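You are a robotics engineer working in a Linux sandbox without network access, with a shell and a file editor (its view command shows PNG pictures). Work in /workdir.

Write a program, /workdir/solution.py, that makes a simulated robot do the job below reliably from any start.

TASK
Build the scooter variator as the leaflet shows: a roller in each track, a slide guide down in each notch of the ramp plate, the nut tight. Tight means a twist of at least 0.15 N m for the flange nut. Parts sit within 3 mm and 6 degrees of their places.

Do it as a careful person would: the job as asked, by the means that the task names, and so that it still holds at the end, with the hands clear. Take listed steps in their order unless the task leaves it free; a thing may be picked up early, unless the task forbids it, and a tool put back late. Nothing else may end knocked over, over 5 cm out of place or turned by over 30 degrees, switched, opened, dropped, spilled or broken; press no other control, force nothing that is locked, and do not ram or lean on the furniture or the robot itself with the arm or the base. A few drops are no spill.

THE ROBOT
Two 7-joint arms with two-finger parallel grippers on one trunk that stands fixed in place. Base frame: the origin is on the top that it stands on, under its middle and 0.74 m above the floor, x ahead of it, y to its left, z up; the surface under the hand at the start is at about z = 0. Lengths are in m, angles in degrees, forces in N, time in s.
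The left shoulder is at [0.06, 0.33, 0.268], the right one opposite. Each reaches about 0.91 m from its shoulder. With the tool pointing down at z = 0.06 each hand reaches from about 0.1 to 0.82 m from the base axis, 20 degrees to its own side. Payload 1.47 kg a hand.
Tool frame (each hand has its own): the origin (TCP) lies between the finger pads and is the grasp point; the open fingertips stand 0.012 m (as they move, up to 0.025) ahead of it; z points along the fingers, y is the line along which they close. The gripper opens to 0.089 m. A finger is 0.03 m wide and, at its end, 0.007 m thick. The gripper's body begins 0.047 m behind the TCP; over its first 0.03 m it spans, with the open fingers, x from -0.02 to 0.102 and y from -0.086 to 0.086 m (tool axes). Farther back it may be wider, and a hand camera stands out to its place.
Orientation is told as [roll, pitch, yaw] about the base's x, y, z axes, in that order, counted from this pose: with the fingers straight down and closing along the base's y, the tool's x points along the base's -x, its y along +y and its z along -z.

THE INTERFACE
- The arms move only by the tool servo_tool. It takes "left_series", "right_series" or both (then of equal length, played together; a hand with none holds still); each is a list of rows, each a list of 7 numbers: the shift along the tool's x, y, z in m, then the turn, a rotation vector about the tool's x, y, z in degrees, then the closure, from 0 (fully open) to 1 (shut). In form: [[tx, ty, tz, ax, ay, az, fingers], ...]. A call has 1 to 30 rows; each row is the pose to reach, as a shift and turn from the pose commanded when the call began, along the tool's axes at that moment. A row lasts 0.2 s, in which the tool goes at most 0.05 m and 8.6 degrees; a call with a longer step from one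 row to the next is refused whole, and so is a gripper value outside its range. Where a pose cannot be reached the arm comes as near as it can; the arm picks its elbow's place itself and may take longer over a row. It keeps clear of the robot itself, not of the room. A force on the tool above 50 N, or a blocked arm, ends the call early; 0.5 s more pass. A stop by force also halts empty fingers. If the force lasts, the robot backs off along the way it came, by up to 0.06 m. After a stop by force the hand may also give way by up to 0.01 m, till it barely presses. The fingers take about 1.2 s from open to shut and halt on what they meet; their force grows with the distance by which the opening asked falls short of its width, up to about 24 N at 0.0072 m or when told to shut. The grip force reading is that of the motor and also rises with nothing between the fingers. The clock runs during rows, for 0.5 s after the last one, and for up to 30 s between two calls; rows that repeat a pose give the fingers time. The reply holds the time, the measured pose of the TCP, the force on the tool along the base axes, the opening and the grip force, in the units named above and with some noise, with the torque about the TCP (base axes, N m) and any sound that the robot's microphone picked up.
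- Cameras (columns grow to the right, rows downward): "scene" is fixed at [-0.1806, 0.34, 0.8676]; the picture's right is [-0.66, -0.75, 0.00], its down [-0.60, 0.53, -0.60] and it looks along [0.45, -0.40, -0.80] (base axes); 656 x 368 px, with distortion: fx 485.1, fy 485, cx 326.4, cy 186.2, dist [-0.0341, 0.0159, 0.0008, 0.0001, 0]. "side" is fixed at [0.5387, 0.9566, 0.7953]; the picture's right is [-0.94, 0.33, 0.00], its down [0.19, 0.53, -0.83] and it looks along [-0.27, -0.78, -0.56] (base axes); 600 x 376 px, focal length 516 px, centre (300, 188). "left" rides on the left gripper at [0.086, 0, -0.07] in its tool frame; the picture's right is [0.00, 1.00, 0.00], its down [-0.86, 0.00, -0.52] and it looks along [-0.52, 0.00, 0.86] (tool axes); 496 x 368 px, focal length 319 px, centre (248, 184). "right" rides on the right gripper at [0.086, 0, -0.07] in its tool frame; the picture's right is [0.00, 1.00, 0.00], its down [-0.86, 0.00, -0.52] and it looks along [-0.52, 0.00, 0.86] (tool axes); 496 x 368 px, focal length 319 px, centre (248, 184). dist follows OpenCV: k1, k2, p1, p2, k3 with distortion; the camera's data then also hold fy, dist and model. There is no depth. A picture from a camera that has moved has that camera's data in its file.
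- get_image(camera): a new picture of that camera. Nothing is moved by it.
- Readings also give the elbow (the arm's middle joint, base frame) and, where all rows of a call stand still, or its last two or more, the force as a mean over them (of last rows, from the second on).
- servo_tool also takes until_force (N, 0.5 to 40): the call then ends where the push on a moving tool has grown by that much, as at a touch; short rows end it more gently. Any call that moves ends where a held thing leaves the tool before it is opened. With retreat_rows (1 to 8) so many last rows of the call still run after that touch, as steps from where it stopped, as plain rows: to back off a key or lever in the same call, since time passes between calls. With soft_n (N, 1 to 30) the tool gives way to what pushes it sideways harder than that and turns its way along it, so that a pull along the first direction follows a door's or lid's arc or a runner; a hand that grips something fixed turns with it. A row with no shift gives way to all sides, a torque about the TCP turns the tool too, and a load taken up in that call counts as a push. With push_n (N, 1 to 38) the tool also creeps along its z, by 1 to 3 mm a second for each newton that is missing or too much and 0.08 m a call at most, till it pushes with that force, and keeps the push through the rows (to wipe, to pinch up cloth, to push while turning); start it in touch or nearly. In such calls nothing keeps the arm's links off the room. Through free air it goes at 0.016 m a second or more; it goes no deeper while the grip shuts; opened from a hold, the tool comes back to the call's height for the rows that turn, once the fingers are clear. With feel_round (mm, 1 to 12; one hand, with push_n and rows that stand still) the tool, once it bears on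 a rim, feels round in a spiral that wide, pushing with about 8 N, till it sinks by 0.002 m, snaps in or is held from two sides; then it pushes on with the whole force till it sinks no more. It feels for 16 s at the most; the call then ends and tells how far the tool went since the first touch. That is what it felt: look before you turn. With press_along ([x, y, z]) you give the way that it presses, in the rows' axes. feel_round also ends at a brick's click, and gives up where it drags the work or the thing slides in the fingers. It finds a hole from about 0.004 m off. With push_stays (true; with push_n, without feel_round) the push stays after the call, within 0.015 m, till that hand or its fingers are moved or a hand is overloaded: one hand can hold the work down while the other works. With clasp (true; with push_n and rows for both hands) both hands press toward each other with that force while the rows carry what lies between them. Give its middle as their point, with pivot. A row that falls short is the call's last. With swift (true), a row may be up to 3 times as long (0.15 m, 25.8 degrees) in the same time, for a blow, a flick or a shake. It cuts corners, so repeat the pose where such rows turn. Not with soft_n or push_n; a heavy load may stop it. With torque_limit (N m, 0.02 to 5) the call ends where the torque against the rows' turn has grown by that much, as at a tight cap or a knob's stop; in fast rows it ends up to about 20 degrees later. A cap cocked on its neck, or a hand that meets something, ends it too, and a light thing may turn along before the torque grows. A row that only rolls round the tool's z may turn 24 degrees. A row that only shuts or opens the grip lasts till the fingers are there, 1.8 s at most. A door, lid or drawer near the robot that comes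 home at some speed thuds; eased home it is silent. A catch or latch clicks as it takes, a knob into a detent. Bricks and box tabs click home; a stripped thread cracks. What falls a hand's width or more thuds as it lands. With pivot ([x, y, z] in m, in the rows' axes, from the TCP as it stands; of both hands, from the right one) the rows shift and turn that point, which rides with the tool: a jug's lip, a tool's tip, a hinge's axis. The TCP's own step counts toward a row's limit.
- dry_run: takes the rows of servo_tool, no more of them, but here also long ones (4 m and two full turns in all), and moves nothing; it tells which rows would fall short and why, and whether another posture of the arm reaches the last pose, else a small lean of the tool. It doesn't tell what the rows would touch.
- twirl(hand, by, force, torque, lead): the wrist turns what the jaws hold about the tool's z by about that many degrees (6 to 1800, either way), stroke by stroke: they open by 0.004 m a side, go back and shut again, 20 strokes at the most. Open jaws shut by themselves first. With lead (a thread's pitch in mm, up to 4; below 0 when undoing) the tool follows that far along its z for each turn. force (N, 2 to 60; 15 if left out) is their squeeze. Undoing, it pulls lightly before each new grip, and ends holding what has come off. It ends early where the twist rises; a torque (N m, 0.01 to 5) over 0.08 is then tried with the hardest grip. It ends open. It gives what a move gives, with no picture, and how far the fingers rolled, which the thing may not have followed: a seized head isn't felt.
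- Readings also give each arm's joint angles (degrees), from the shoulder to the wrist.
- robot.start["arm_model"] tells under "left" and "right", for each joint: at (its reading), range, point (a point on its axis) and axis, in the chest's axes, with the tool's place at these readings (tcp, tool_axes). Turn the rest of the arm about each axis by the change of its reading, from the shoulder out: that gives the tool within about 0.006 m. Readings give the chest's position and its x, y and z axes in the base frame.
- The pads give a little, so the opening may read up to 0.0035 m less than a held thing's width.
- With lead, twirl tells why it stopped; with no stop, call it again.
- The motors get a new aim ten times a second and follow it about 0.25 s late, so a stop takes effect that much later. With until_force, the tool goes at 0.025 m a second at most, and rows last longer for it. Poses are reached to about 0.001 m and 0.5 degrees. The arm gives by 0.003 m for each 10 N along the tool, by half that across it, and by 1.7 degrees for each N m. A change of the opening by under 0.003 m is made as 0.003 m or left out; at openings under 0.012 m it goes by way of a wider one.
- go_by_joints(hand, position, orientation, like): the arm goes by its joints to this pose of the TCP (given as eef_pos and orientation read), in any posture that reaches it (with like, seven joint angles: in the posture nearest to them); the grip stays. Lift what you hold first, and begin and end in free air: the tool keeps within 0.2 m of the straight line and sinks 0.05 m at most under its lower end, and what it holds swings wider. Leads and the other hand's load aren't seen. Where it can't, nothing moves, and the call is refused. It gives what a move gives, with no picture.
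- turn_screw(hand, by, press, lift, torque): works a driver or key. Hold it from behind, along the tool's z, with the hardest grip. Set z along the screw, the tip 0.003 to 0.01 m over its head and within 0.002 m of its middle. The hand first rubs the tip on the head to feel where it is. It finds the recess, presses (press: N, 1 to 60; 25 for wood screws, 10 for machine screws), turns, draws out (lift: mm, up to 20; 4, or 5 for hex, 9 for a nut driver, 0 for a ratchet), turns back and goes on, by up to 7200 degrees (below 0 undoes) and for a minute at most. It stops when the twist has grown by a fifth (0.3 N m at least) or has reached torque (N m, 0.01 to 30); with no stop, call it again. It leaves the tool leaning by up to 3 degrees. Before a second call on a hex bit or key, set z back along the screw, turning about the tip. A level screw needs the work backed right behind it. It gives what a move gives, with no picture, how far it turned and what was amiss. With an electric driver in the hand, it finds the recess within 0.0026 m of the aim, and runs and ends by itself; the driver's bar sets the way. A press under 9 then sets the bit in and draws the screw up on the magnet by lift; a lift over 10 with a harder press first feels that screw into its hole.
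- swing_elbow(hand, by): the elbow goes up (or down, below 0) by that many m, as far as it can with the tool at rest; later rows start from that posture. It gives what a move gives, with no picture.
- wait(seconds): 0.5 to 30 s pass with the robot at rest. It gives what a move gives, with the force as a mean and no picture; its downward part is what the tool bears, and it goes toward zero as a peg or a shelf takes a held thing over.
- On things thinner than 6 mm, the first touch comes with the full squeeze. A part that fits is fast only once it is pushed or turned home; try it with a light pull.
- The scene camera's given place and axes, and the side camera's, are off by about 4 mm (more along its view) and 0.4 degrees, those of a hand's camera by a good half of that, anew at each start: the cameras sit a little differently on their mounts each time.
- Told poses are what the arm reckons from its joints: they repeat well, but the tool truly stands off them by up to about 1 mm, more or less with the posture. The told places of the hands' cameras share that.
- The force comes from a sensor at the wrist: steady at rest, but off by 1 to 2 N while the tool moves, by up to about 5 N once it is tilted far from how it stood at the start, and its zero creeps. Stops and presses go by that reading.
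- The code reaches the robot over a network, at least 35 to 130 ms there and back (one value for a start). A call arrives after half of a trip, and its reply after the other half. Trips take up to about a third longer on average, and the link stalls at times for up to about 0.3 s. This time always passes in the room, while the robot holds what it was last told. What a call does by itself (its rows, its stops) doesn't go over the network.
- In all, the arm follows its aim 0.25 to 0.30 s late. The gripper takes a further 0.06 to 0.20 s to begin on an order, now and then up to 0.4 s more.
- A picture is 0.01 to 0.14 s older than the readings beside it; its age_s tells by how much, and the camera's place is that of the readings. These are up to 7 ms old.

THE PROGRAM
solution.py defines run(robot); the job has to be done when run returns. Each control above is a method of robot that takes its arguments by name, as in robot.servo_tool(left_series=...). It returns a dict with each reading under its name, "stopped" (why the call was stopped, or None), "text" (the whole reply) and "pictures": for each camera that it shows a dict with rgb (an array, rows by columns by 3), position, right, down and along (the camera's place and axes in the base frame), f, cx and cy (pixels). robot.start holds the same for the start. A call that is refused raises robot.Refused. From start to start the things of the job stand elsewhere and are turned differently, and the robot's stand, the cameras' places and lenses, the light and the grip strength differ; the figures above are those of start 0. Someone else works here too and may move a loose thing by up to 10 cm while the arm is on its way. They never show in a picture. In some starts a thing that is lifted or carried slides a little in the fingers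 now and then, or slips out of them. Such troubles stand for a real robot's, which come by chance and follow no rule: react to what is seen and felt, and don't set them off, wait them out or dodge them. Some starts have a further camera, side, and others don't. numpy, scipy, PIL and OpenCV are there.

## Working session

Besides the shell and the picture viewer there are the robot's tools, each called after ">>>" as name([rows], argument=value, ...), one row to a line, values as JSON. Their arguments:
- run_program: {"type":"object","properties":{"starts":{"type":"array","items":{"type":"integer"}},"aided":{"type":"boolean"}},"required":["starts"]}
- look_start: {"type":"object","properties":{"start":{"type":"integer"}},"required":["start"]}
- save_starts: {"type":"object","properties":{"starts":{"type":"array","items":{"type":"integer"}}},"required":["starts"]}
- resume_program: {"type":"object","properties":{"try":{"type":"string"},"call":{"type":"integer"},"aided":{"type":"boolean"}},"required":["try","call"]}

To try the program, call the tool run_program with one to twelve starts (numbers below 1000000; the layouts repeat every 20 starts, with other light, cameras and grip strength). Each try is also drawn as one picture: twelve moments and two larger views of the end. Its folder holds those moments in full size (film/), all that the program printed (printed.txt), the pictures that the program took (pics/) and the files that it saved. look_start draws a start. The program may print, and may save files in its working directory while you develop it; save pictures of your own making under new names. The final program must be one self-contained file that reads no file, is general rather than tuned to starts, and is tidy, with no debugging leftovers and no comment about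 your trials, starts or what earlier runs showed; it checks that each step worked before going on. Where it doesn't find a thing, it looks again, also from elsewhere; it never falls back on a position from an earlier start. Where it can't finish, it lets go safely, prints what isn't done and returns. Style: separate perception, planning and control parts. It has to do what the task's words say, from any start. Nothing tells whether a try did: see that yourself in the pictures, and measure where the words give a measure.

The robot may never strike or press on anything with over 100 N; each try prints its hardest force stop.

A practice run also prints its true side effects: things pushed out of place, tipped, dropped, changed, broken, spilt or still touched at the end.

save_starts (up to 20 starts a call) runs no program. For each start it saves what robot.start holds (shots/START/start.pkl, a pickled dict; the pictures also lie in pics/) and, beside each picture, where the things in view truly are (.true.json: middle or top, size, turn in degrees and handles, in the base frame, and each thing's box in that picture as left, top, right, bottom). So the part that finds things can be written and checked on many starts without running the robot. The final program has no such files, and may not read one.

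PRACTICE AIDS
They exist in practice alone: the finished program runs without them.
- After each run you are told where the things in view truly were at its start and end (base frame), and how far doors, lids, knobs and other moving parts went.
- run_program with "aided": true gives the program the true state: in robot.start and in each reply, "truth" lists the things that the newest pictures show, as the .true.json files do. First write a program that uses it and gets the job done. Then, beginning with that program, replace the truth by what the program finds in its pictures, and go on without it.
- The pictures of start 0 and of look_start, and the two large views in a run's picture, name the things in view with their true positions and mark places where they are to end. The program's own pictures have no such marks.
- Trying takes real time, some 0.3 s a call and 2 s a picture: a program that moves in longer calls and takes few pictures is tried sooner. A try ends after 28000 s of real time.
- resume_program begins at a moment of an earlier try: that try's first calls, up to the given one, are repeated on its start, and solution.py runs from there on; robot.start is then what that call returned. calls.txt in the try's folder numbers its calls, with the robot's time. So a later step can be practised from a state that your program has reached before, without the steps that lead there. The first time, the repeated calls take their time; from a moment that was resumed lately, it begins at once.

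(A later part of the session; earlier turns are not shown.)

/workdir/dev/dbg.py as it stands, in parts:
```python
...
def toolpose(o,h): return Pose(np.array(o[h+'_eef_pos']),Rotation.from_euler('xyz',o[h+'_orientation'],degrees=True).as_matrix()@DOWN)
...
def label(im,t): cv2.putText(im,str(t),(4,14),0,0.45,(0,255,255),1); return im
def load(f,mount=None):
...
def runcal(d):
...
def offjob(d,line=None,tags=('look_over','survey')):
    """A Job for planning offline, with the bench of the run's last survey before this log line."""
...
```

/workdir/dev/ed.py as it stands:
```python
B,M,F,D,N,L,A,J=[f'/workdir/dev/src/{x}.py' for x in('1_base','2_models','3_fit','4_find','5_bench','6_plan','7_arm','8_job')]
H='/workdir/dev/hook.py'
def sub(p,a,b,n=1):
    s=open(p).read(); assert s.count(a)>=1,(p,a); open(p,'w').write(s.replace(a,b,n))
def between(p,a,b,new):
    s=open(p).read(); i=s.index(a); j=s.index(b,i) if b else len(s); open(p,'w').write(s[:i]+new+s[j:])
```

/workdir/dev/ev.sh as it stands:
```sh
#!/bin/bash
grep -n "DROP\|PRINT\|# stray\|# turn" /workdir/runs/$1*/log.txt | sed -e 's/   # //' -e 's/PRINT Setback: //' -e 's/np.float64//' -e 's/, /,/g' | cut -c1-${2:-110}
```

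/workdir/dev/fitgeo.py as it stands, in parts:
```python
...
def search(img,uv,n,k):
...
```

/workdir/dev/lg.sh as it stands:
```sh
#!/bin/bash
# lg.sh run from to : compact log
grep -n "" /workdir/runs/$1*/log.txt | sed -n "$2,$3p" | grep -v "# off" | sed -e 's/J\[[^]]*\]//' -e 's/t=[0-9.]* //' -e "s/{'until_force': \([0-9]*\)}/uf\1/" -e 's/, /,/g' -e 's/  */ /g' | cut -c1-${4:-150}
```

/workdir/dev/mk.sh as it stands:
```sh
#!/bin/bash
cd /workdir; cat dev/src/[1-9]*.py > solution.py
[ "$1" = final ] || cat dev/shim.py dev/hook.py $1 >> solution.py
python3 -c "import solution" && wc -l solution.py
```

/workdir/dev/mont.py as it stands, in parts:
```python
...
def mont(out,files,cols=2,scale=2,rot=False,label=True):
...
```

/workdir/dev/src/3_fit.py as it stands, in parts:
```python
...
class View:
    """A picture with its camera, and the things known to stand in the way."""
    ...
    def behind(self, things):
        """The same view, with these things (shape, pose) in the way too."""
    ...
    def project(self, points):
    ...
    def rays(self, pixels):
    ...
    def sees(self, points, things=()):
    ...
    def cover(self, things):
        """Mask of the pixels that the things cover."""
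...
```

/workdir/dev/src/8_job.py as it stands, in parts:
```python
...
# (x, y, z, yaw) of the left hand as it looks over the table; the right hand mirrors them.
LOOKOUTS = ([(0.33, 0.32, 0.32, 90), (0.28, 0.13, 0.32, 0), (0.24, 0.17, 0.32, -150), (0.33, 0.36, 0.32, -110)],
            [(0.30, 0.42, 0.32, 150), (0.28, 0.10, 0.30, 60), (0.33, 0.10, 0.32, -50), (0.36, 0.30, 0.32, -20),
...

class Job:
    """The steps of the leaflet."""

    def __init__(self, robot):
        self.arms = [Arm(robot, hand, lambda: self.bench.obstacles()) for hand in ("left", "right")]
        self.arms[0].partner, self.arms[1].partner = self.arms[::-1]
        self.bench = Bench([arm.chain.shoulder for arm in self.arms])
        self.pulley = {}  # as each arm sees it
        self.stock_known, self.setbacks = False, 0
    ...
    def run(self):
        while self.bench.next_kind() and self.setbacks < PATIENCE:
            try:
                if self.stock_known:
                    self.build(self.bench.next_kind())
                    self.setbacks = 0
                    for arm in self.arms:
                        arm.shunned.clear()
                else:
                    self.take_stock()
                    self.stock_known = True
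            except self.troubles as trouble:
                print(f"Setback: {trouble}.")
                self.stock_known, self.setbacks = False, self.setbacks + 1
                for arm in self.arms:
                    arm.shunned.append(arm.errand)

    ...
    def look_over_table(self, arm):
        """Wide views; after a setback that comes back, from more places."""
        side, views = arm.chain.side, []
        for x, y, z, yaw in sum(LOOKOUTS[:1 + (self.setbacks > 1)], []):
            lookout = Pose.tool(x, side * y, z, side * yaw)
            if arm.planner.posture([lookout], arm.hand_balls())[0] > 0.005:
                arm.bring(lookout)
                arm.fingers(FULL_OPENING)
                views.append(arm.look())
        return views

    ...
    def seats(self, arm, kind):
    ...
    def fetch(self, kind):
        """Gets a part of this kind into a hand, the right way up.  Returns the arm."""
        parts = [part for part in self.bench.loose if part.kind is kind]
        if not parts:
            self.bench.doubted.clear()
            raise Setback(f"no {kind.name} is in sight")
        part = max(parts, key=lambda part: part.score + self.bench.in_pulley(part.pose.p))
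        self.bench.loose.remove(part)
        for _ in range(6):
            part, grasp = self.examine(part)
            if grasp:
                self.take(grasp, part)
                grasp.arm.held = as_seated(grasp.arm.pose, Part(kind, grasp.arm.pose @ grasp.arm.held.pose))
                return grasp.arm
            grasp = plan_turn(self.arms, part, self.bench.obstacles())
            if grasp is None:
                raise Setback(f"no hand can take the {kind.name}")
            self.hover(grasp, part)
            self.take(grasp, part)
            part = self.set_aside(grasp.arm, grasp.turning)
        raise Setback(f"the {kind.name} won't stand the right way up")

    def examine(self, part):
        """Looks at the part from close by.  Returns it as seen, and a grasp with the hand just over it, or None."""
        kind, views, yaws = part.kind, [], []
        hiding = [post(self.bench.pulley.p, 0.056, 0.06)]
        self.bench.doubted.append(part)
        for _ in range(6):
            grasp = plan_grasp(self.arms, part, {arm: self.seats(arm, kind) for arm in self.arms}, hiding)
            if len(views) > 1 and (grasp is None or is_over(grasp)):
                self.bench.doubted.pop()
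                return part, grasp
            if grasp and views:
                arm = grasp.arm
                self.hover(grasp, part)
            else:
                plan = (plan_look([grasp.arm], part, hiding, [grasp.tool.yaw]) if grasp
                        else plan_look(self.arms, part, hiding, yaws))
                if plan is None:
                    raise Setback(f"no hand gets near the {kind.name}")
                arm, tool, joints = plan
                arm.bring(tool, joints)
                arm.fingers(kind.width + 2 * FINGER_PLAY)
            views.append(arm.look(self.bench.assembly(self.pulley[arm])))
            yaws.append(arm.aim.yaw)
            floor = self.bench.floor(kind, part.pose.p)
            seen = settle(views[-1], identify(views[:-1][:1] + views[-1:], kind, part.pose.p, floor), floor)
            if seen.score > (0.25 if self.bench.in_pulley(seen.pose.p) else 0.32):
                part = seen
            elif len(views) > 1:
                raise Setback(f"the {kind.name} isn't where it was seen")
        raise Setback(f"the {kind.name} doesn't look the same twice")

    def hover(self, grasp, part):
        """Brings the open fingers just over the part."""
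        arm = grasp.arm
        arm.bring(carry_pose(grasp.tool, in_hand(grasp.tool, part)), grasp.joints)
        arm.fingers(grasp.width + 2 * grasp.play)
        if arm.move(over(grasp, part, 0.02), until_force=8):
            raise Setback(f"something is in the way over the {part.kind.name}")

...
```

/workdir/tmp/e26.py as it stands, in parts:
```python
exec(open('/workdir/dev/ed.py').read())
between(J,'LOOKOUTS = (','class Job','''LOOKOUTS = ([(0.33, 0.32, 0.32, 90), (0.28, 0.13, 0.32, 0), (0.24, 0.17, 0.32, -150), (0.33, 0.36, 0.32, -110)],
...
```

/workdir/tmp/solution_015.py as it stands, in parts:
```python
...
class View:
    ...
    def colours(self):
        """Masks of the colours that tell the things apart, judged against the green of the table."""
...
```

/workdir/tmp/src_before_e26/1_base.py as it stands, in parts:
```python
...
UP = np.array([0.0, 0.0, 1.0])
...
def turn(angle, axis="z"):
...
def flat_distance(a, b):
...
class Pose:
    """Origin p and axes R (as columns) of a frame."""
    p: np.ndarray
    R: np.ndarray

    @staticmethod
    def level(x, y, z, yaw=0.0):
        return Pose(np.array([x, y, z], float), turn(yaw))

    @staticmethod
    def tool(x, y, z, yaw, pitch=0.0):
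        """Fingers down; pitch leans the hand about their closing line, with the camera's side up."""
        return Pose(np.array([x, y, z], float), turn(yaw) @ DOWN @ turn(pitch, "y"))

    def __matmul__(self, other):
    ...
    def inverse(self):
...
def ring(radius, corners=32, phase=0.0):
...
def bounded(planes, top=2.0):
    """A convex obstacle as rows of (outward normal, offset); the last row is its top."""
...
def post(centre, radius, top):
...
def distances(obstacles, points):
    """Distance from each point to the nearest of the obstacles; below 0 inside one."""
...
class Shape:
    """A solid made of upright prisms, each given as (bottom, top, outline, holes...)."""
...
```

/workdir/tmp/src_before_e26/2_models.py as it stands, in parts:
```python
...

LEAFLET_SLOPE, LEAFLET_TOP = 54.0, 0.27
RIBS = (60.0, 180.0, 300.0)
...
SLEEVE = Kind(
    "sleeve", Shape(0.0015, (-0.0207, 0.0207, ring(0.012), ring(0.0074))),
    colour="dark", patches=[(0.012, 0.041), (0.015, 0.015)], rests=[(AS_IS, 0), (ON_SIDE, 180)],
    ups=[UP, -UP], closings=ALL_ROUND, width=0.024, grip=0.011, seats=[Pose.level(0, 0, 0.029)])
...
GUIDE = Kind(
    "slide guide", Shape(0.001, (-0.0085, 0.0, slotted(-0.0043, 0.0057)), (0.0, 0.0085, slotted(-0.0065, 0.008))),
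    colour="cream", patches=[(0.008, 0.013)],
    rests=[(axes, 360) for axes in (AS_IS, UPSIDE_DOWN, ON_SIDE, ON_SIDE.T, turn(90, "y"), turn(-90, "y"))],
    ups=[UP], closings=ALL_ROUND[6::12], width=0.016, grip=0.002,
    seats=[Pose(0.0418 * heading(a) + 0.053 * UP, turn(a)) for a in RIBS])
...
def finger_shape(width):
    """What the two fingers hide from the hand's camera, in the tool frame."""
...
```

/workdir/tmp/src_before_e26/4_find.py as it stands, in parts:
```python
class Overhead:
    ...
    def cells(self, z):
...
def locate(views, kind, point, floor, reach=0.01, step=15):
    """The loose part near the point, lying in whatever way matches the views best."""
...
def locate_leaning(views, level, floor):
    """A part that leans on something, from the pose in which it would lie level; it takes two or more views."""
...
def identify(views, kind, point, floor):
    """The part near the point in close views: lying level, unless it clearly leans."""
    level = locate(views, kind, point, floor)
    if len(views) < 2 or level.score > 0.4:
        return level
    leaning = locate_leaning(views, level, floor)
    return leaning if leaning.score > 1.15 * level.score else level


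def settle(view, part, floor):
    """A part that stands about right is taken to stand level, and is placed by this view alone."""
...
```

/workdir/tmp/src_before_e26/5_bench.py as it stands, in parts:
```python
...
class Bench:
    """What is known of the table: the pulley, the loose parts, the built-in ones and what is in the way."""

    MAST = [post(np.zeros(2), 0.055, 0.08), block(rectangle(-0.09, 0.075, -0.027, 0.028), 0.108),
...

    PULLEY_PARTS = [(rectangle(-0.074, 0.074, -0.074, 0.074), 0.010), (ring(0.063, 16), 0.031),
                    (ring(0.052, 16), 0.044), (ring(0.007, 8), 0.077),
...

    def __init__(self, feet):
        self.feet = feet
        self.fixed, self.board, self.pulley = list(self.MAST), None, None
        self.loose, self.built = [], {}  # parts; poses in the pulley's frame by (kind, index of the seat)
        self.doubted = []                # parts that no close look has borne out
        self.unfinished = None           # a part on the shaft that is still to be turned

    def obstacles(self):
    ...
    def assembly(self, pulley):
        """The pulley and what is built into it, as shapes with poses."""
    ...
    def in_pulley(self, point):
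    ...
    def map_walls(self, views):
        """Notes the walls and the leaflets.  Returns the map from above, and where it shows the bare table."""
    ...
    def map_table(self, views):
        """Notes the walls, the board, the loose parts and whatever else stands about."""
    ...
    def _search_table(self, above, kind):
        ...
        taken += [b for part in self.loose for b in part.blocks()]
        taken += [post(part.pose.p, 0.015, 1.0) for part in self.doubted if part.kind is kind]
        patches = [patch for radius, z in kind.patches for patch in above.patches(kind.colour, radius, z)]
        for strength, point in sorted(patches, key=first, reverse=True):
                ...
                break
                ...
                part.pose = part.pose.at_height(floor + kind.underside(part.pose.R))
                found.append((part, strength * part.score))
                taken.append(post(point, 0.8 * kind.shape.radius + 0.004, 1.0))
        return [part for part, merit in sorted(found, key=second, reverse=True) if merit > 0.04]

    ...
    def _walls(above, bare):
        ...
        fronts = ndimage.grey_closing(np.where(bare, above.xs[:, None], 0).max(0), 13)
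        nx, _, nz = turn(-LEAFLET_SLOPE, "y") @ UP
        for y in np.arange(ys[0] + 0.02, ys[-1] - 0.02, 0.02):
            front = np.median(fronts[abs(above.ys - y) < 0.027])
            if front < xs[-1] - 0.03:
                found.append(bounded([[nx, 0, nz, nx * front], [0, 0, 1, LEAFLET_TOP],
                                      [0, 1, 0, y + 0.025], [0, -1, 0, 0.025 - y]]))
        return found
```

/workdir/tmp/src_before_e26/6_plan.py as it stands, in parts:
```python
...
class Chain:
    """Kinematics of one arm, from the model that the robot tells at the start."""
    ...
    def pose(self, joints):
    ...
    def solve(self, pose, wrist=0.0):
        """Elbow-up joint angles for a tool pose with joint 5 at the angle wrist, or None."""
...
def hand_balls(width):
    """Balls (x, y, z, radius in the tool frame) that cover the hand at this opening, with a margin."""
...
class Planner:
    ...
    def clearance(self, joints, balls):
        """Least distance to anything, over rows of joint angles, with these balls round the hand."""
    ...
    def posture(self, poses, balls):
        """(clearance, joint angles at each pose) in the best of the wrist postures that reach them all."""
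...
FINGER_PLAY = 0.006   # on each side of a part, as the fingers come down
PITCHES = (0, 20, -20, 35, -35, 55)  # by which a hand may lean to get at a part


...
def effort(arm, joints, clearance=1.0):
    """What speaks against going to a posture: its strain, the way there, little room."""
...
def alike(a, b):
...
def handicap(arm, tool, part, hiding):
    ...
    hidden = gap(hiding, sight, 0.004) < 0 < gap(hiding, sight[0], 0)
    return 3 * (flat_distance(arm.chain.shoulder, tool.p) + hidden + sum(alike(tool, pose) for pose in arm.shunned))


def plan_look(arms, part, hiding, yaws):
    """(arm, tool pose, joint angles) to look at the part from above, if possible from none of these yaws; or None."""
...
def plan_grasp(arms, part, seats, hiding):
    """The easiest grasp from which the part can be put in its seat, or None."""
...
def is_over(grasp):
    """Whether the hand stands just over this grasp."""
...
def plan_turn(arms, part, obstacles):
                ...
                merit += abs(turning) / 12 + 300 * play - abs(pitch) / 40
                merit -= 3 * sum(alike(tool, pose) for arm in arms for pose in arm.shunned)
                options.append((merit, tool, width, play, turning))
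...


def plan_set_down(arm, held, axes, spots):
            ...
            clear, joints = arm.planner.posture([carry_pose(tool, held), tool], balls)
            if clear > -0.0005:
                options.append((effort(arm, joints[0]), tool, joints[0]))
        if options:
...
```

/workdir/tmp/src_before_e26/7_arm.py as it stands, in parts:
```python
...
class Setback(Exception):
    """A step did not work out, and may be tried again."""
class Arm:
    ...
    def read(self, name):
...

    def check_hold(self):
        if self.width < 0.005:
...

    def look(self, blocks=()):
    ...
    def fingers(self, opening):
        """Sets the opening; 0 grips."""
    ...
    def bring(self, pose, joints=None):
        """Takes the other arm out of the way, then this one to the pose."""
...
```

```bash
cd /workdir && cat > tmp/v3.py <<'EOF'
exec(open('dev/dbg.py').read())
d='runs/037_start37'; P,Mt=runcal(d)
V=[load(d+f'/v{i}.pkl',Mt) for i in (315,316,329,330)]
print([t for t in V[1].truth if 'guide' in t['name']])
print([t for t in V[0].truth if 'guide' in t['name']])
ims=[]
for v,p in zip(V,[(403.4,-438.5,8.5)]*2+[(537,470,8)]*2):
    u=v.project(np.array(p)/1e3).astype(int); c=np.pad(v.rgb,((60,60),(60,60),(0,0)))[u[1]:u[1]+120,u[0]:u[0]+120,::-1]; m=np.pad(v.colours['cream'],60)[u[1]:u[1]+120,u[0]:u[0]+120]
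    ims+=[cv2.resize(np.ascontiguousarray(c),None,fx=2.5,fy=2.5),cv2.resize(np.dstack([m*255]*3).astype(np.uint8),None,fx=2.5,fy=2.5)]
mont('tmp/a.png',ims,4,1)
for vs in ([V[0]],[V[1]],V[:2]):
    r=locate(vs,GUIDE,np.array([.4034,-.4385,.0085]),0); print(r.pose.p,Rotation.from_matrix(r.pose.R).as_rotvec(degrees=True),r.score)
EOF
python3 tmp/v3.py; grep -n "" runs/037_start37/log.txt | sed -n '1260,1272p' | grep -o "J\[.*\]\|'like.*" | cut -c1-200
```

```text
[{'name': 'slide guide', 'centre': [0.314, -0.01, 0.053], 'size': [0.013, 0.016, 0.017], 'yaw': -180.0, 'tilt': 0, 'foot_top_z': [0.045, 0.062]}, {'name': 'slide guide', 'centre': [0.404, -0.436, 0.008], 'size': [0.013, 0.016, 0.017], 'yaw': -38.0, 'tilt': 69, 'foot_top_z': [-0.003, 0.018]}, {'name': 'slide guide', 'centre': [0.376, 0.026, 0.053], 'size': [0.013, 0.016, 0.017], 'yaw': 60.0, 'tilt': 0, 'foot_top_z': [0.045, 0.062]}]
[{'name': 'slide guide', 'centre': [0.314, -0.01, 0.053], 'size': [0.013, 0.016, 0.017], 'yaw': -180.0, 'tilt': 0, 'foot_top_z': [0.045, 0.062]}, {'name': 'slide guide', 'centre': [0.404, -0.436, 0.008], 'size': [0.013, 0.016, 0.017], 'yaw': -38.0, 'tilt': 69, 'foot_top_z': [-0.003, 0.018]}, {'name': 'slide guide', 'centre': [0.376, 0.026, 0.053], 'size': [0.013, 0.016, 0.017], 'yaw': 60.0, 'tilt': 0, 'foot_top_z': [0.045, 0.062]}]
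[ 0.4034 -0.4385  0.0085] [  0.      0.    -35.179] 0.6696686092084645
[ 0.4034 -0.4365  0.0065] [-55.3737  77.0996  55.3737] 0.32238958986622773
[ 0.403  -0.4391  0.0094] [-84.0066  26.4542 -28.2071] 0.4542932235531195
J[46, -40, 40, 174, -24, 52, 130]
'like': [45.64384974395748, -37.5603995392267, 54.644378593169925, 176.38275654722696, -31.15439745321961, 49.85645660157359, 130.0051879845944], 'orientation': [0.0, 55.79999999999999, -163.962073553
'like': [45.87192487197874, -38.78019976961335, 47.42218929658496, 175.44137827361348, -27.427198726609802, 51.07822830078679, 130.1025939922972], 'orientation': [6.246359251708828, 50.202682573998494
J[40, -49, 3, 168, 2, 61, 129]
J[41, -47, 3, 168, 3, 59, 128]
'like': [45.64384974395748, -37.5603995392267, 54.644378593169925, 176.38275654722696, -31.15439745321961, 49.85645660157359, 130.0051879845944], 'orientation': [0.0, 55.79999999999999, -163.962073553
J[42, -43, 31, 172, -13, 54, 128]
'like': [45.64384974395748, -37.5603995392267, 54.644378593169925, 176.38275654722696, -31.15439745321961, 49.85645660157359, 130.0051879845944], 'orientation': [0.0, 55.79999999999999, -163.962073553
'like': [44.02192487197874, -40.23019976961335, 42.62218929658496, 174.44137827361348, -21.977198726609807, 51.9282283007868, 128.8525939922972], 'orientation': [8.820694027728745, 44.01647275330146, 
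J[43, -42, 37, 174, -17, 53, 128]
J[44, -40, 42, 175, -22, 52, 129]
'like': [45.64384974395748, -37.5603995392267, 54.644378593169925, 176.38275654722696, -31.15439745321961, 49.85645660157359, 130.0051879845944], 'orientation': [0.0, 55.79999999999999, -163.962073553
'like': [44.921924871978746, -39.03019976961335, 48.572189296584966, 175.49137827361346, -26.577198726609804, 50.878228300786795, 129.4025939922972], 'orientation': [5.723225626361231, 50.369379664428
```

View /workdir/tmp/a.png

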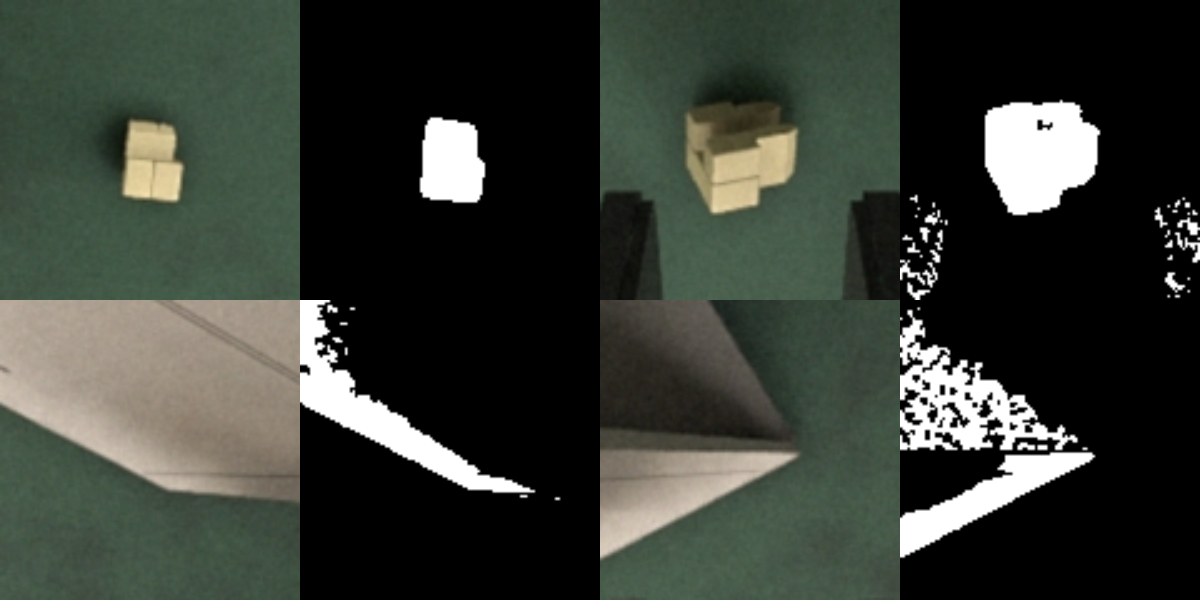

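```bash
cd /workdir && cat > tmp/v4.py <<'EOF'
exec(open('dev/dbg.py').read())
import collections
d='runs/037_start37'; P,Mt=runcal(d)
V=[load(d+f'/v{i}.pkl',Mt) for i in (315,316)]
lv=locate(V,GUIDE,np.array([.4034,-.4385,.0085]),0); t=time.time(); r=locate_leaning(V,lv,0); print('leaning',r.pose.p,r.pose.R[2],r.lean,r.score,settle(V[1],r,0).score,time.time()-t)
# joint 4 statistics
ok=[];ref=[]
for f in sorted(glob.glob('runs/0[23]*/log.txt')):
    for l in open(f):
        if ' go_by ' in l and 'stopped' not in l: ok.append(eval(re.search(r'J(\[.*?\])',l)[1]))
        elif 'REFUSED' in l and "'like'" in l: ref.append((f[5:16],np.round(eval(re.search(r"'like': (\[.*?\])",l)[1])).astype(int).tolist()))
ok=np.array(ok); print(len(ok))
for name,m in (('plain',abs(ok[:,4])<90),('over',abs(ok[:,4])>=90)): print(name,m.sum(),np.percentile(ok[m,3],[50,90,99,99.9,100]))
c=collections.Counter((f,abs(q[4])>90,q[3]//5*5) for f,q in ref); print(sorted(c.items()))
# examine scores
KN={'sleeve':'steel sleeve','roller':'roller weight','ramp plate':'ramp plate','slide guide':'slide guide','flange nut':'flange nut'}
S=collections.defaultdict(list)
for d in sorted(glob.glob('runs/0[23]*')):
    try: L=open(d+'/log.txt').read().splitlines()
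    except: continue
    prev=None
    for n,l in enumerate(L[:-2]):
        m=re.match(r'\d+ picture (\d+) \w+ examine (.*)',l)
        if not m or 'settle' not in L[n+2]: continue
        D=pickle.load(open(d+f'/v{int(m[1]):03d}.pkl','rb'))
        p=np.array(eval(re.search(r'\[.*?\]',L[n+1])[0]))*1e-3; s=float(L[n+2].split()[-1]); s2=float(L[n+1].split()[-1])
        T=[t for t in D['truth'] or [] if t['name']==KN[m[2].strip()]]
        e=min([np.linalg.norm(p-t['centre']) for t in T]+[1]); second_=prev==int(m[1])-1; prev=int(m[1])
        if second_: S[m[2].strip(),'high' if p[2]>0.036 else 'table','true' if e<0.004 else 'near' if e<0.02 else 'false'].append((s2,s))
for k in sorted(S):
    v=sorted(S[k],key=min); print(k,len(v),(v[:5] if k[2]=='true' else v[::-1][:5]))
EOF
python3 tmp/v4.py
```

```text
leaning [ 0.4045 -0.437   0.0083] [ 0.0083 -0.934   0.3572] 69.07187119647085 0.7082968703319349 0.6044543082436884 3.4533352851867676
6697
plain 6180 [137. 155. 172. 177. 178.]
over 517 [150.    160.    167.84  169.484 170.   ]
[(('029_start16', True, 145), 1), (('030_start19', True, 135), 1), (('030_start19', True, 140), 1), (('030_start19', True, 145), 10), (('037_start37', False, 170), 2), (('037_start37', False, 175), 13), (('037_start37', True, 115), 1)]
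('flange nut', 'table', 'false') 3 [(0.29, 0.03), (0.22, 0.01), (0.21, 0.01)]
('flange nut', 'table', 'true') 28 [(0.48, 0.48), (0.5, 0.49), (0.5, 0.68), (0.53, 0.6), (0.59, 0.57)]
('ramp plate', 'high', 'near') 12 [(0.39, 0.37), (0.35, 0.34), (0.34, 0.33), (0.32, 0.33), (0.39, 0.31)]
('ramp plate', 'high', 'true') 3 [(0.38, 0.34), (0.42, 0.42), (0.45, 0.45)]
('ramp plate', 'table', 'false') 1 [(0.32, 0.03)]
('ramp plate', 'table', 'true') 31 [(0.58, 0.56), (0.63, 0.59), (0.59, 0.7), (0.64, 0.61), (0.63, 0.67)]
('roller', 'high', 'false') 1 [(0.59, 0.68)]
('roller', 'high', 'true') 1 [(0.43, 0.3)]
('roller', 'table', 'false') 5 [(0.66, 0.7), (0.63, 0.7), (0.62, 0.73), (0.6, 0.8), (0.6, 0.77)]
('roller', 'table', 'true') 162 [(0.51, 0.57), (0.54, 0.79), (0.54, 0.73), (0.54, 0.56), (0.55, 0.72)]
('sleeve', 'high', 'true') 1 [(0.44, 0.38)]
('sleeve', 'table', 'near') 4 [(0.67, 0.7), (0.64, 0.73), (0.64, 0.62), (0.61, 0.61)]
('sleeve', 'table', 'true') 29 [(0.65, 0.35), (0.35, 0.38), (0.48, 0.37), (0.5, 0.39), (0.47, 0.41)]
('slide guide', 'high', 'true') 3 [(0.46, 0.53), (0.51, 0.48), (0.55, 0.72)]
('slide guide', 'table', 'false') 14 [(0.29, 0.43), (0.24, 0.33), (0.25, 0.22), (0.2, 0.29), (0.2, 0.21)]
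('slide guide', 'table', 'true') 99 [(0.41, 0.26), (0.56, 0.5), (0.51, 0.55), (0.59, 0.55), (0.55, 0.84)]
```

```bash
cd /workdir && cat > tmp/v5.py <<'EOF'
exec(open('dev/dbg.py').read())
d='runs/037_start37'; L=open(d+'/log.txt').read().splitlines(); ims=[]
for n,l in enumerate(L):
    m=re.match(r'\d+ picture (\d+) left look_over',l)
    if m and n>1500:
        v=load(d+f'/v{int(m[1]):03d}.pkl')
        if abs(v.tool.yaw-90)<3: ims.append(label(np.ascontiguousarray(v.rgb[:260,:,::-1]),f'line {n}'))
mont('tmp/a.png',ims,3,0.8); print(len(ims))
for n,l in enumerate(L):
    m=re.search(r'F(\[.*?\])',l)
    if m and n>1650 and ' l [' in l and np.linalg.norm(np.array(eval(m[1]))-[0.8,-0.7,0.1])>1.2: print(n,l[:110])
EOF
python3 tmp/v5.py | head -20
```

```text
4
1674 1136 t=2059.0 servo l [0.5232, 0.4696, 0.0375] [0.1, 0.0, 0.2] F[-0.2, -0.7, 1.0] w=0.018 J[-16, 20, -1, 126, 
```

View /workdir/tmp/a.png

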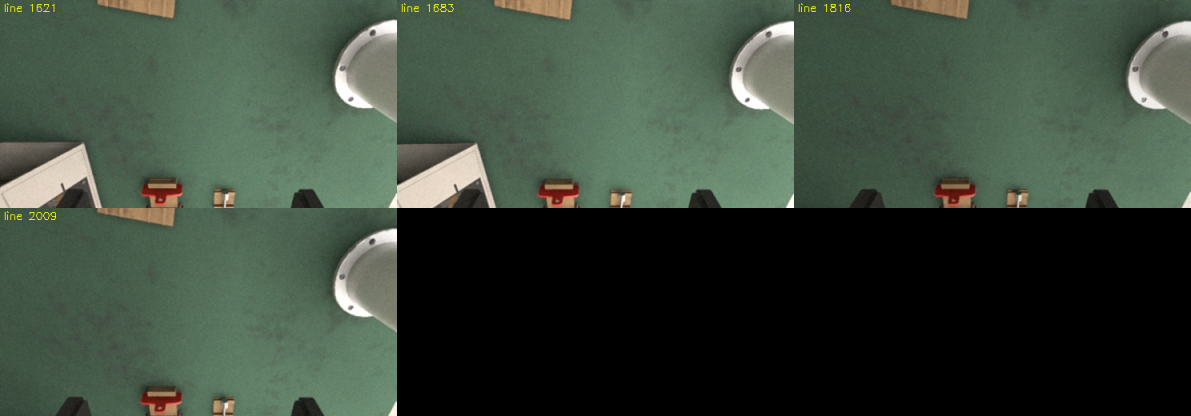

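```bash
cd /workdir && dev/lg.sh 037_start37 1736 1748 110; dev/lg.sh 037_start37 1802 1816 110; cat > tmp/v6.py <<'EOF'
exec(open('dev/dbg.py').read())
d='runs/037_start37'; ims=[]
for line in (30,1732,1797):
    job=offjob(d,line); b=job.bench; V=[v.behind(b.assembly(b.pulley)) for v in job.views]; b.map_table(job.views)
    ab,bare=b.map_walls(V); b.map_table(job.views)
    tot=0
    for v,un in zip(ab.views,ab.unhidden): tot=tot+cv2.remap(np.dstack([v.rgb*un[...,None],un]).astype(np.float32),v.project(ab.cells(0)).astype(np.float32),None,1)
    im=(tot[...,2::-1]/np.maximum(tot[...,3:],1)).astype(np.uint8); room=np.array([distances(b.fixed,r) for r in ab.cells(0.005)])
    im[room<0]=im[room<0]*0.6+np.array([0,0,100]); ims.append(cv2.resize(im[::-1,::-1],None,fx=2,fy=2))
for i in (347,348):
    pass
mont('tmp/a.png',ims,2,1)
EOF
python3 tmp/v6.py
```

```text
1736:1187 go_by l [0.3559,-0.0103,0.176] [0.0,-0.3,-3.6] F[0.8,-0.7,-0.1] w=0.0888 
1737:1188 go_by l [0.5419,0.6205,0.1552] [-0.1,-0.2,60.0] F[0.8,-0.7,0.2] w=0.0888 
1738:1189 go_by l [0.5409,0.6214,0.1158] [-0.1,-0.2,60.0] F[0.8,-0.6,0.0] w=0.0888 
1739:1190 servo l [0.5408,0.6219,0.1152] [0.2,0.1,60.1] F[1.0,-0.8,0.1] w=0.028 
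1740:1191 picture 353 left examine slide guide
1741: # locate slide guide [531.2,630.8,8.0] [85.6,32.7,32.7] 0.07
1742: # settle slide guide 0.07
1743:1192 go_by l [0.5409,0.6215,0.1153] [0.0,-0.1,120.0] F[1.1,-1.1,0.0] w=0.028 
1744:1193 picture 354 left examine slide guide
1745: # locate slide guide [528.8,640.0,2.2] [-66.8,-25.2,24.0] 0.09
1746: # settle slide guide 0.03
1747: # PRINT Setback: the slide guide isn't where it was seen.
1748:1194 go_by l [0.33,0.3198,0.3204] [-0.1,-0.2,90.0] F[0.7,-0.7,0.1] w=0.028 
1802:1240 go_by r [0.3306,-0.3607,0.3195] [0.1,0.0,109.9] F[1.4,0.2,0.3] w=0.0884 
1803:1241 go_by l [0.5015,0.6675,0.115] [0.1,0.0,-119.8] F[0.8,-0.7,0.2] w=0.0888 
1804:1242 servo l [0.5009,0.6681,0.1148] [0.1,0.0,-119.8] F[0.7,-0.7,0.0] w=0.0276 
1805:1243 picture 377 left examine slide guide
1806: # locate slide guide [492.9,663.7,8.5] [-0.0,-0.0,-145.1] 0.07
1807: # settle slide guide 0.07
1808:1244 go_by l [0.2644,0.1251,0.1698] [-0.1,0.3,156.8] F[0.7,-0.6,0.0] w=0.0276 
1809:1245 go_by l [0.2649,0.1251,0.1702] [0.0,-0.1,-142.4] F[0.9,-0.6,0.2] w=0.0276 
1810:1246 go_by l [0.5008,0.6685,0.1152] [-0.2,0.0,-60.0] F[0.8,-0.7,0.0] w=0.0276 
1811:1247 picture 378 left examine slide guide
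1812: # locate slide guide [502.4,674.2,21.4] [77.0,-14.6,-35.6] 0.12
1813: # settle slide guide 0.21
1814: # PRINT Setback: the slide guide isn't where it was seen.
1815:1248 go_by l [0.3302,0.3199,0.3203] [0.0,0.0,90.0] F[0.8,-0.6,0.3] w=0.0276 
1816:1249 servo l [0.3303,0.3199,0.3202] [0.1,0.0,90.0] F[0.7,-0.6,0.2] w=0.0888 
```

View /workdir/tmp/a.png

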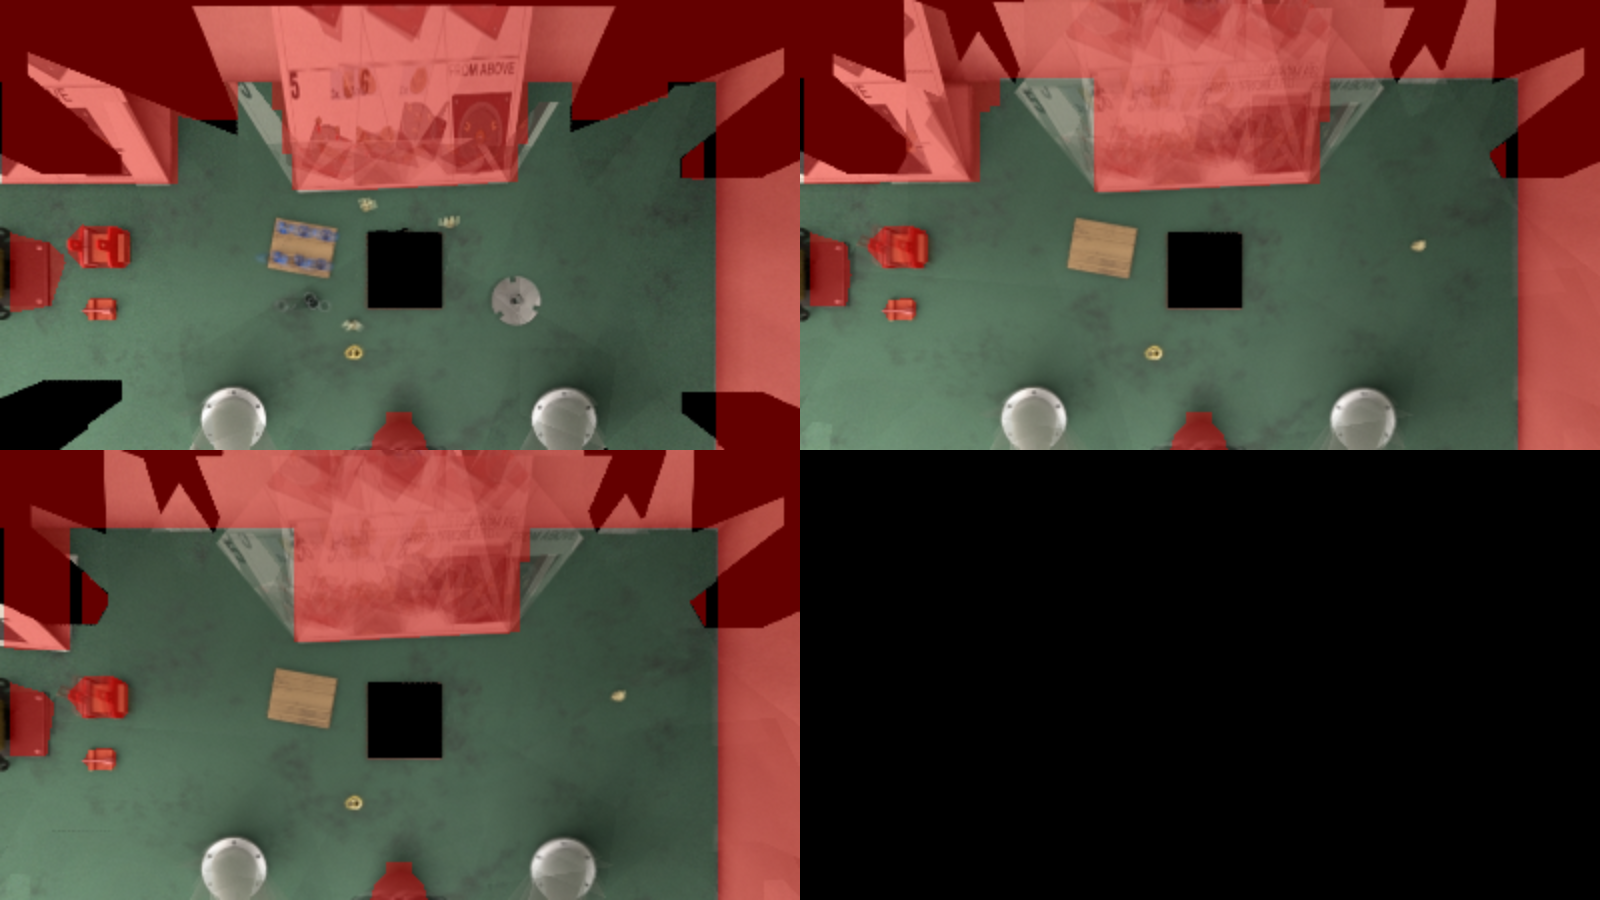

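```bash
cd /workdir && cat > tmp/v7.py <<'EOF'
exec(open('dev/dbg.py').read())
import json,collections
S=collections.defaultdict(set)
for f in sorted(glob.glob('shots/*/pics/*.true.json')):
    j=json.load(open(f)); j=j if isinstance(j,list) else next(v for v in j.values() if isinstance(v,list))
    for t in j:
        if 'leaflet' in t['name']: S[t['name']].add((int(f.split('/')[1]),tuple(t.get('centre',t.get('middle'))),tuple(t['size']),t['yaw']))
for k in S: print(k,*sorted(S[k])[:6],sep='\n  ')
print({(v[2]) for k in S for v in S[k]})
d='runs/037_start37'; L=open(d+'/log.txt').read().splitlines()
q=[np.array(eval(re.search(r'J(\[.*?\])',L[i-1])[1]),float) for i in (1736,1737,1738,1743,1748)]
job=offjob(d,1732); job.bench.map_table(job.views); a=job.arms[0]
for u,v,w in zip(q,q[1:],(0.0888,0.0888,0.028,0.028)):
    path=np.linspace(u,v,40); cl=[a.planner.clearance(p,hand_balls(w)) for p in path]; i=np.argmin(cl); C,r=a.chain.cover(path[i],hand_balls(w)); j=(distances(job.bench.obstacles(),C[0])-r)[1:].argmin()+1
    print(u,v,round(cl[i],4),a.chain.pose(path[i]).p,round(a.chain.pose(path[i]).yaw),C[0,j],r[j])
EOF
python3 tmp/v7.py
```

```text
leaflet
  (0, (0.566, -0.015, 0.133), (0.42, 0.193, 0.265), -90.0)
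  (1, (0.596, -0.14, 0.133), (0.42, 0.193, 0.265), -90.0)
  (2, (0.571, -0.115, 0.133), (0.42, 0.193, 0.265), -90.0)
  (3, (0.608, -0.107, 0.133), (0.42, 0.193, 0.265), -96.0)
  (4, (0.526, -0.098, 0.133), (0.42, 0.193, 0.265), -90.0)
  (5, (0.624, -0.01, 0.133), (0.42, 0.193, 0.265), -90.0)
{(0.42, 0.193, 0.265)}
[  44.    0.    5.  126.    0.   54. -134.] [ -32.   21.    1.  101.    0.   57. -151.] 0.0104 [0.5863 0.4668 0.1674] 47 [0.63   0.4433 0.1612] 0.005
[ -32.   21.    1.  101.    0.   57. -151.] [ -32.   24.    1.  104.    0.   52. -151.] 0.0144 [0.5408 0.6186 0.1178] 60 [0.5886 0.6055 0.1109] 0.005
[ -32.   24.    1.  104.    0.   52. -151.] [-31.  24.   0. 104.   0.  52. -91.] 0.0215 [0.5407 0.6187 0.1178] -269 [0.5886 0.6196 0.1711] 0.03
[-31.  24.   0. 104.   0.  52. -91.] [  3. -41.  -1. 137.  -1.  84. -87.] 0.025 [0.5407 0.6188 0.1177] -240 [0.5621 0.6167 0.098 ] 0.005
```

```bash
cd /workdir && cat > tmp/v8.py <<'EOF'
exec(open('dev/dbg.py').read())
st=pickle.load(open('shots/38/start.pkl','rb')); v=View(st['pictures']['scene']); s=v.size/np.array([800,480.])
def ray(u): return v.rays(np.array([u])*s)[0]
for a,b in (((313,168),(344,33)),((396,224),(452,77))):
    r=ray(a); p=v.camera.p-r*v.camera.p[2]/r[2]; r=ray(b); q=v.camera.p+r*(p[1]-v.camera.p[1])/r[1]; print(p,q,np.degrees(np.arctan2(q[2],q[0]-p[0])))
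EOF
python3 tmp/v8.py
```

```text
[0.5399 0.5518 0.    ] [0.6753 0.5518 0.2563] 62.162866214202545
[0.5181 0.2945 0.    ] [0.7034 0.2945 0.2385] 52.15254034766515
```

```bash
cd /workdir && cat > tmp/v9.py <<'EOF'
exec(open('dev/dbg.py').read())
st=pickle.load(open('shots/38/start.pkl','rb')); c=Chain(st,'left'); v0=View(st['pictures']['left']); mountp=toolpose(st,'left').inverse()@v0.camera
xs,ys=np.arange(0.08,0.6,0.02),np.arange(-0.5,0.501,0.02); G=np.stack(np.meshgrid(xs,ys,[0.01],indexing='ij'),-1).reshape(-1,3)
feet=Shape(0.01,(0,0.3,ring(0.05)+[0.06,0.33],ring(0.05)+[0.06,-0.33]))
def seen(L):
    x,y,z,yaw,*pitch=L; out=0
    for s in (1,-1):
        t=Pose.tool(x,s*y,z,s*yaw,*pitch); v=copy.copy(v0); v.camera=t@mountp; v.blocks=[(finger_shape(0.089),t),(feet,Pose.level(0,0,0))]
        out=out+(v.sees(G)&(np.linalg.norm(G-v.camera.p,axis=1)<0.6))
    return out
def reach(L):
    q=c.solve(Pose.tool(*L)); C,r=c.cover(q,hand_balls(0.089)); return (C[0,:,1]+r).max().round(3),q.round()[6]
def show(S):
    n=sum(seen(L) for L in S).reshape(len(xs),-1); print([(L,*reach(L)) for L in S])
    for x,row in list(zip(xs,n))[::-1]: print(f'{x:.2f}',''.join(str(min(k,9)) if k else '.' for k in row[::-1]))
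if __name__=='__main__':
    for S in eval(sys.argv[1]): show(S)
EOF
python3 tmp/v9.py "[[(0.33,0.32,0.32,90),(0.28,0.13,0.32,0),(0.33,0.36,0.32,-110)],[(0.33,0.32,0.32,90),(0.32,0.14,0.32,0),(0.30,0.21,0.32,-145),(0.33,0.36,0.32,-110)]]" | sed -e 's/np.float64//g' > tmp/o.txt; head -1 tmp/o.txt; sed -n 28p tmp/o.txt; paste <(sed -n 2,27p tmp/o.txt) <(sed -n 29,54p tmp/o.txt)
```

```text
[((0.33, 0.32, 0.32, 90), (0.45), (-88.0)), ((0.28, 0.13, 0.32, 0), (0.526), (-138.0)), ((0.33, 0.36, 0.32, -110), (0.475), (64.0))]
[((0.33, 0.32, 0.32, 90), (0.45), (-88.0)), ((0.32, 0.14, 0.32, 0), (0.501), (-144.0)), ((0.3, 0.21, 0.32, -145), (0.509), (62.0)), ((0.33, 0.36, 0.32, -110), (0.475), (64.0))]
0.58 111111112333322222222233222332222222223333211111111	0.58 111221113333322223322233222332233322223333311222111
0.56 111111112333322222222233222332223222223333211211111	0.56 112222113333322233332233222332333332223333312222211
0.54 111122122333322223322233323332223322223333221221111	0.54 122222233333322333333333323333333333223333332222221
0.52 111222222333322233332233323332233333223333222222211	0.52 222222233333323333333333323333333333323333332222222
0.50 112222233333322333333333343333333333223333332222211	0.50 122222233333322333333334343433333333223333332222221
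0.48 122222333333323333333332222333333333323333333222221	0.48 122222333333322333333443323444333333223333333222221
0.46 122222333333323333333332222233333333323333333222221	0.46 112222333333322233334443444344433332223333333222211
0.44 112223333333322333333332222223333333223333333322211	0.44 112223333333322233444444444434444332223333333322211
0.42 112223333333322333333333332333333333223333333322211	0.42 112223333333322234444555554555444432223333333322211
0.40 112223333333322333333333444333333333223333333322211	0.40 111223333333322234445555666555544432223333333322111
0.38 111233333333322233333333444333333332223333333332111	0.38 111233333333323334555555666555555433323333333332111
0.36 111233333333322233333333444333333332223333333332111	0.36 111133333333333334555555666555555533333333333332111
0.34 111133333333322223333333444333333322223333333331111	0.34 111133333334433444555555666555555444334433333331111
0.32 111233333333322223333333444333333322223333333332111	0.32 111233333344433444555555666555555444334443333332111
0.30 111233333333322223333333343333333322223333333332111	0.30 111223334444433344455555565555554443334444433322111
0.28 111223333333322222333333343333333222223333333322111	0.28 111223344444433344455555565555554443334444443322111
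0.26 112223333333322222333333343333333222223333333322211	0.26 112222444444433344445555565555554443334444444322211
0.24 112222333333322222233333343333332222223333333222211	0.24 112233333333322233323333343333322332223333333332211
0.22 122222333333322222233333343333332222223333333222221	0.22 122333333333322222222333343333322222223333333333221
0.20 1222222222222111111111111.1111111111112222222222221	0.20 122333333333322222223333323333322222223333333333221
0.18 1222222222222111111111111.1111111111112222222222221	0.18 122333333333322222223333323333332222223333333333221
0.16 222222222222211111111111...111111111112222222222222	0.16 222333333333322222233333222333333222223333333333222
0.14 222222222222211111111111...111111111112222222222222	0.14 222333333333322222333333222333333222223333333333222
0.12 22222222222221111111111.....11111111112222222222222	0.12 222233333333322222233332222233332222223333333332222
0.10 12222222..2221111111111.....1111111111222..22222221	0.10 12223333..3332222222333222223332222222333..33332221
0.08 1122222....22111111111.......11111111122....2222211	0.08 1122333....33222222233222222233222222233....3332211
```

```bash
cd /workdir && cat > tmp/e27.py <<'EOF'
exec(open('/workdir/dev/ed.py').read())
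# lookouts that keep the elbows in
between(J,'LOOKOUTS = (','class Job','''LOOKOUTS = ([(0.33, 0.32, 0.32, 90), (0.33, 0.14, 0.32, 0), (0.31, 0.22, 0.32, -145), (0.33, 0.36, 0.32, -110)],
            [(0.30, 0.42, 0.32, 150), (0.28, 0.10, 0.30, 60), (0.33, 0.10, 0.32, -50), (0.36, 0.30, 0.32, -20),
             (0.26, 0.50, 0.32, 175)])


''')
sub(N,'''    PULLEY_PARTS = [''','''    UNSEEN_WALLS = [bounded([0, side, 0, -0.51]) for side in (1, -1)]  # to keep within till the real ones are seen

    PULLEY_PARTS = [''')
sub(N,'list(self.MAST), None, None','self.MAST + self.UNSEEN_WALLS, None, None')
# other jobs' leaflets
sub(M,'LEAFLET_SLOPE, LEAFLET_TOP = 54.0, 0.27','LEAFLET_SLOPE, STEEPEST_SLOPE, LEAFLET_TOP = 54.0, 75.0, 0.28  # the steepest is taken for leaflets of other jobs')
sub(N,'''    @staticmethod
    def _walls(above, bare):''','''    def _walls(self, above, bare):''')
sub(N,'''        nx, _, nz = turn(-LEAFLET_SLOPE, "y") @ UP
''','')
sub(N,'''            if front < xs[-1] - 0.03:
''','''            if front < xs[-1] - 0.03:
                nx, _, nz = turn(-(LEAFLET_SLOPE if abs(y - self.pulley.p[1]) < 0.41 else STEEPEST_SLOPE), "y") @ UP
''')
# doubt as a handicap
sub(N,'''        self.doubted = []                # parts that no close look has borne out
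''','''        self.doubted = []                # parts that close looks have not borne out
''')
sub(N,'''        taken += [post(part.pose.p, 0.015, 1.0) for part in self.doubted if part.kind is kind]
''','')
sub(N,'''                found.append((part, strength * part.score))
''','''                doubts = sum(other.kind is kind and flat_distance(other.pose.p, point) < 0.02 for other in self.doubted)
                found.append((part, strength * part.score / (1 + doubts)))
''')
sub(J,'''            self.bench.doubted.clear()
''','''            self.bench.doubted.clear()
''')
sub(D,'if len(views) < 2 or level.score > 0.4:','if len(views) < 2 or level.score > 0.5:')
between(J,'    def examine(self, part):','    def hover(','''    def examine(self, part):
        """Looks at the part from close by, till two views agree on it.

        Returns it as seen, and a grasp with the hand just over it or None.
        """
        kind, views, yaws, misses = part.kind, [], [], 0
        hiding = [post(self.bench.pulley.p, 0.056, 0.06)]
        self.bench.doubted.append(part)
        for _ in range(7):
            grasp = plan_grasp(self.arms, part, {arm: self.seats(arm, kind) for arm in self.arms}, hiding)
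            if len(views) > 1 and (grasp is None or is_over(grasp)):
                self.bench.doubted.pop()
                return part, grasp
            if grasp and views:
                arm = grasp.arm
                self.hover(grasp, part)
            else:
                plan = (plan_look([grasp.arm], part, hiding, yaws + [grasp.tool.yaw]) if grasp
                        else plan_look(self.arms, part, hiding, yaws))
                if plan is None:
                    raise Setback(f"no hand gets near the {kind.name}")
                arm, tool, joints = plan
                arm.bring(tool, joints)
                arm.fingers(kind.width + 2 * FINGER_PLAY)
            view, floor = arm.look(self.bench.assembly(self.pulley[arm])), self.bench.floor(kind, part.pose.p)
            yaws.append(arm.aim.yaw)
            found = identify(views[:1] + [view], kind, part.pose.p, floor)
            seen = settle(view, found, floor)
            faint = kind is SLEEVE or self.bench.in_pulley(seen.pose.p)
            if min(found.score, seen.score) > (0.25 if faint else 0.35):
                part, views = seen, views + [view]
            elif misses:
                raise Setback(f"the {kind.name} isn't where it was seen")
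            else:
                views, misses = [], 1
        raise Setback(f"the {kind.name} doesn't look the same twice")

''')
# places that led to a setback
sub(A,'''    def check_hold(self):''','''    def shun_errand(self):
        if not alike(self.errand, self.chain.home):
            self.shunned.append(self.errand)

    def shuns(self, pose):
        """How many setbacks it has had at this tool pose."""
        return sum(alike(pose, other) for other in self.shunned)

    def check_hold(self):''')
sub(J,'arm.shunned.append(arm.errand)','arm.shun_errand()')
sub(J,'if arm.planner.posture([lookout], arm.hand_balls())[0] > 0.005:','if arm.planner.posture([lookout], arm.hand_balls())[0] > 0.005 and not arm.shuns(lookout):')
sub(L,'hidden + sum(alike(tool, pose) for pose in arm.shunned))','hidden + arm.shuns(tool))')
sub(L,'3 * sum(alike(tool, pose) for arm in arms for pose in arm.shunned)','3 * sum(arm.shuns(tool) for arm in arms)')
# set-down without a folded elbow
sub(L,'''            if clear > -0.0005:
                options.append((effort(arm, joints[0]), tool, joints[0]))''','''            if clear > -0.0005 and joints[:, 3].max() < TIGHTEST_ELBOW:
                options.append((effort(arm, joints[0]), tool, joints[0]))''')
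sub(L,'''PITCHES = (0, 20, -20, 35, -35, 55)  # by which a hand may lean to get at a part
''','''TIGHTEST_ELBOW = 168  # angle of the fourth joint, where there is a choice of places
PITCHES = (0, 20, -20, 35, -35, 55)  # by which a hand may lean to get at a part
''')
EOF
python3 tmp/e27.py && awk 'length>120' dev/src/*.py; dev/mk.sh dev/drops.py; python3 tmp/v9.py "[LOOKOUTS[0]]" | sed -e 's/np.float64//g' | sed -n '1p;18,27p'
```

```text
1848 solution.py
[((0.33, 0.32, 0.32, 90), (0.45), (-88.0)), ((0.33, 0.14, 0.32, 0), (0.495), (-145.0)), ((0.31, 0.22, 0.32, -145), (0.501), (59.0)), ((0.33, 0.36, 0.32, -110), (0.475), (64.0))]
0.26 112233444444433334445555565555544433334444444332211
0.24 112333333333322223222333343333222222223333333333211
0.22 123333333333322222222333343333222222223333333333321
0.20 123333333333322222223333323333322222223333333333321
0.18 123333333333322222223333323333332222223333333333221
0.16 222333333333322222233333222333332222223333333333222
0.14 222333333333322222233333222333332222223333333333222
0.12 222333333333322222223332222233322222223333333333222
0.10 12233333..3332222222333222223322222222333..33333221
0.08 1122333....33222222223222222232222222233....3332211
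```

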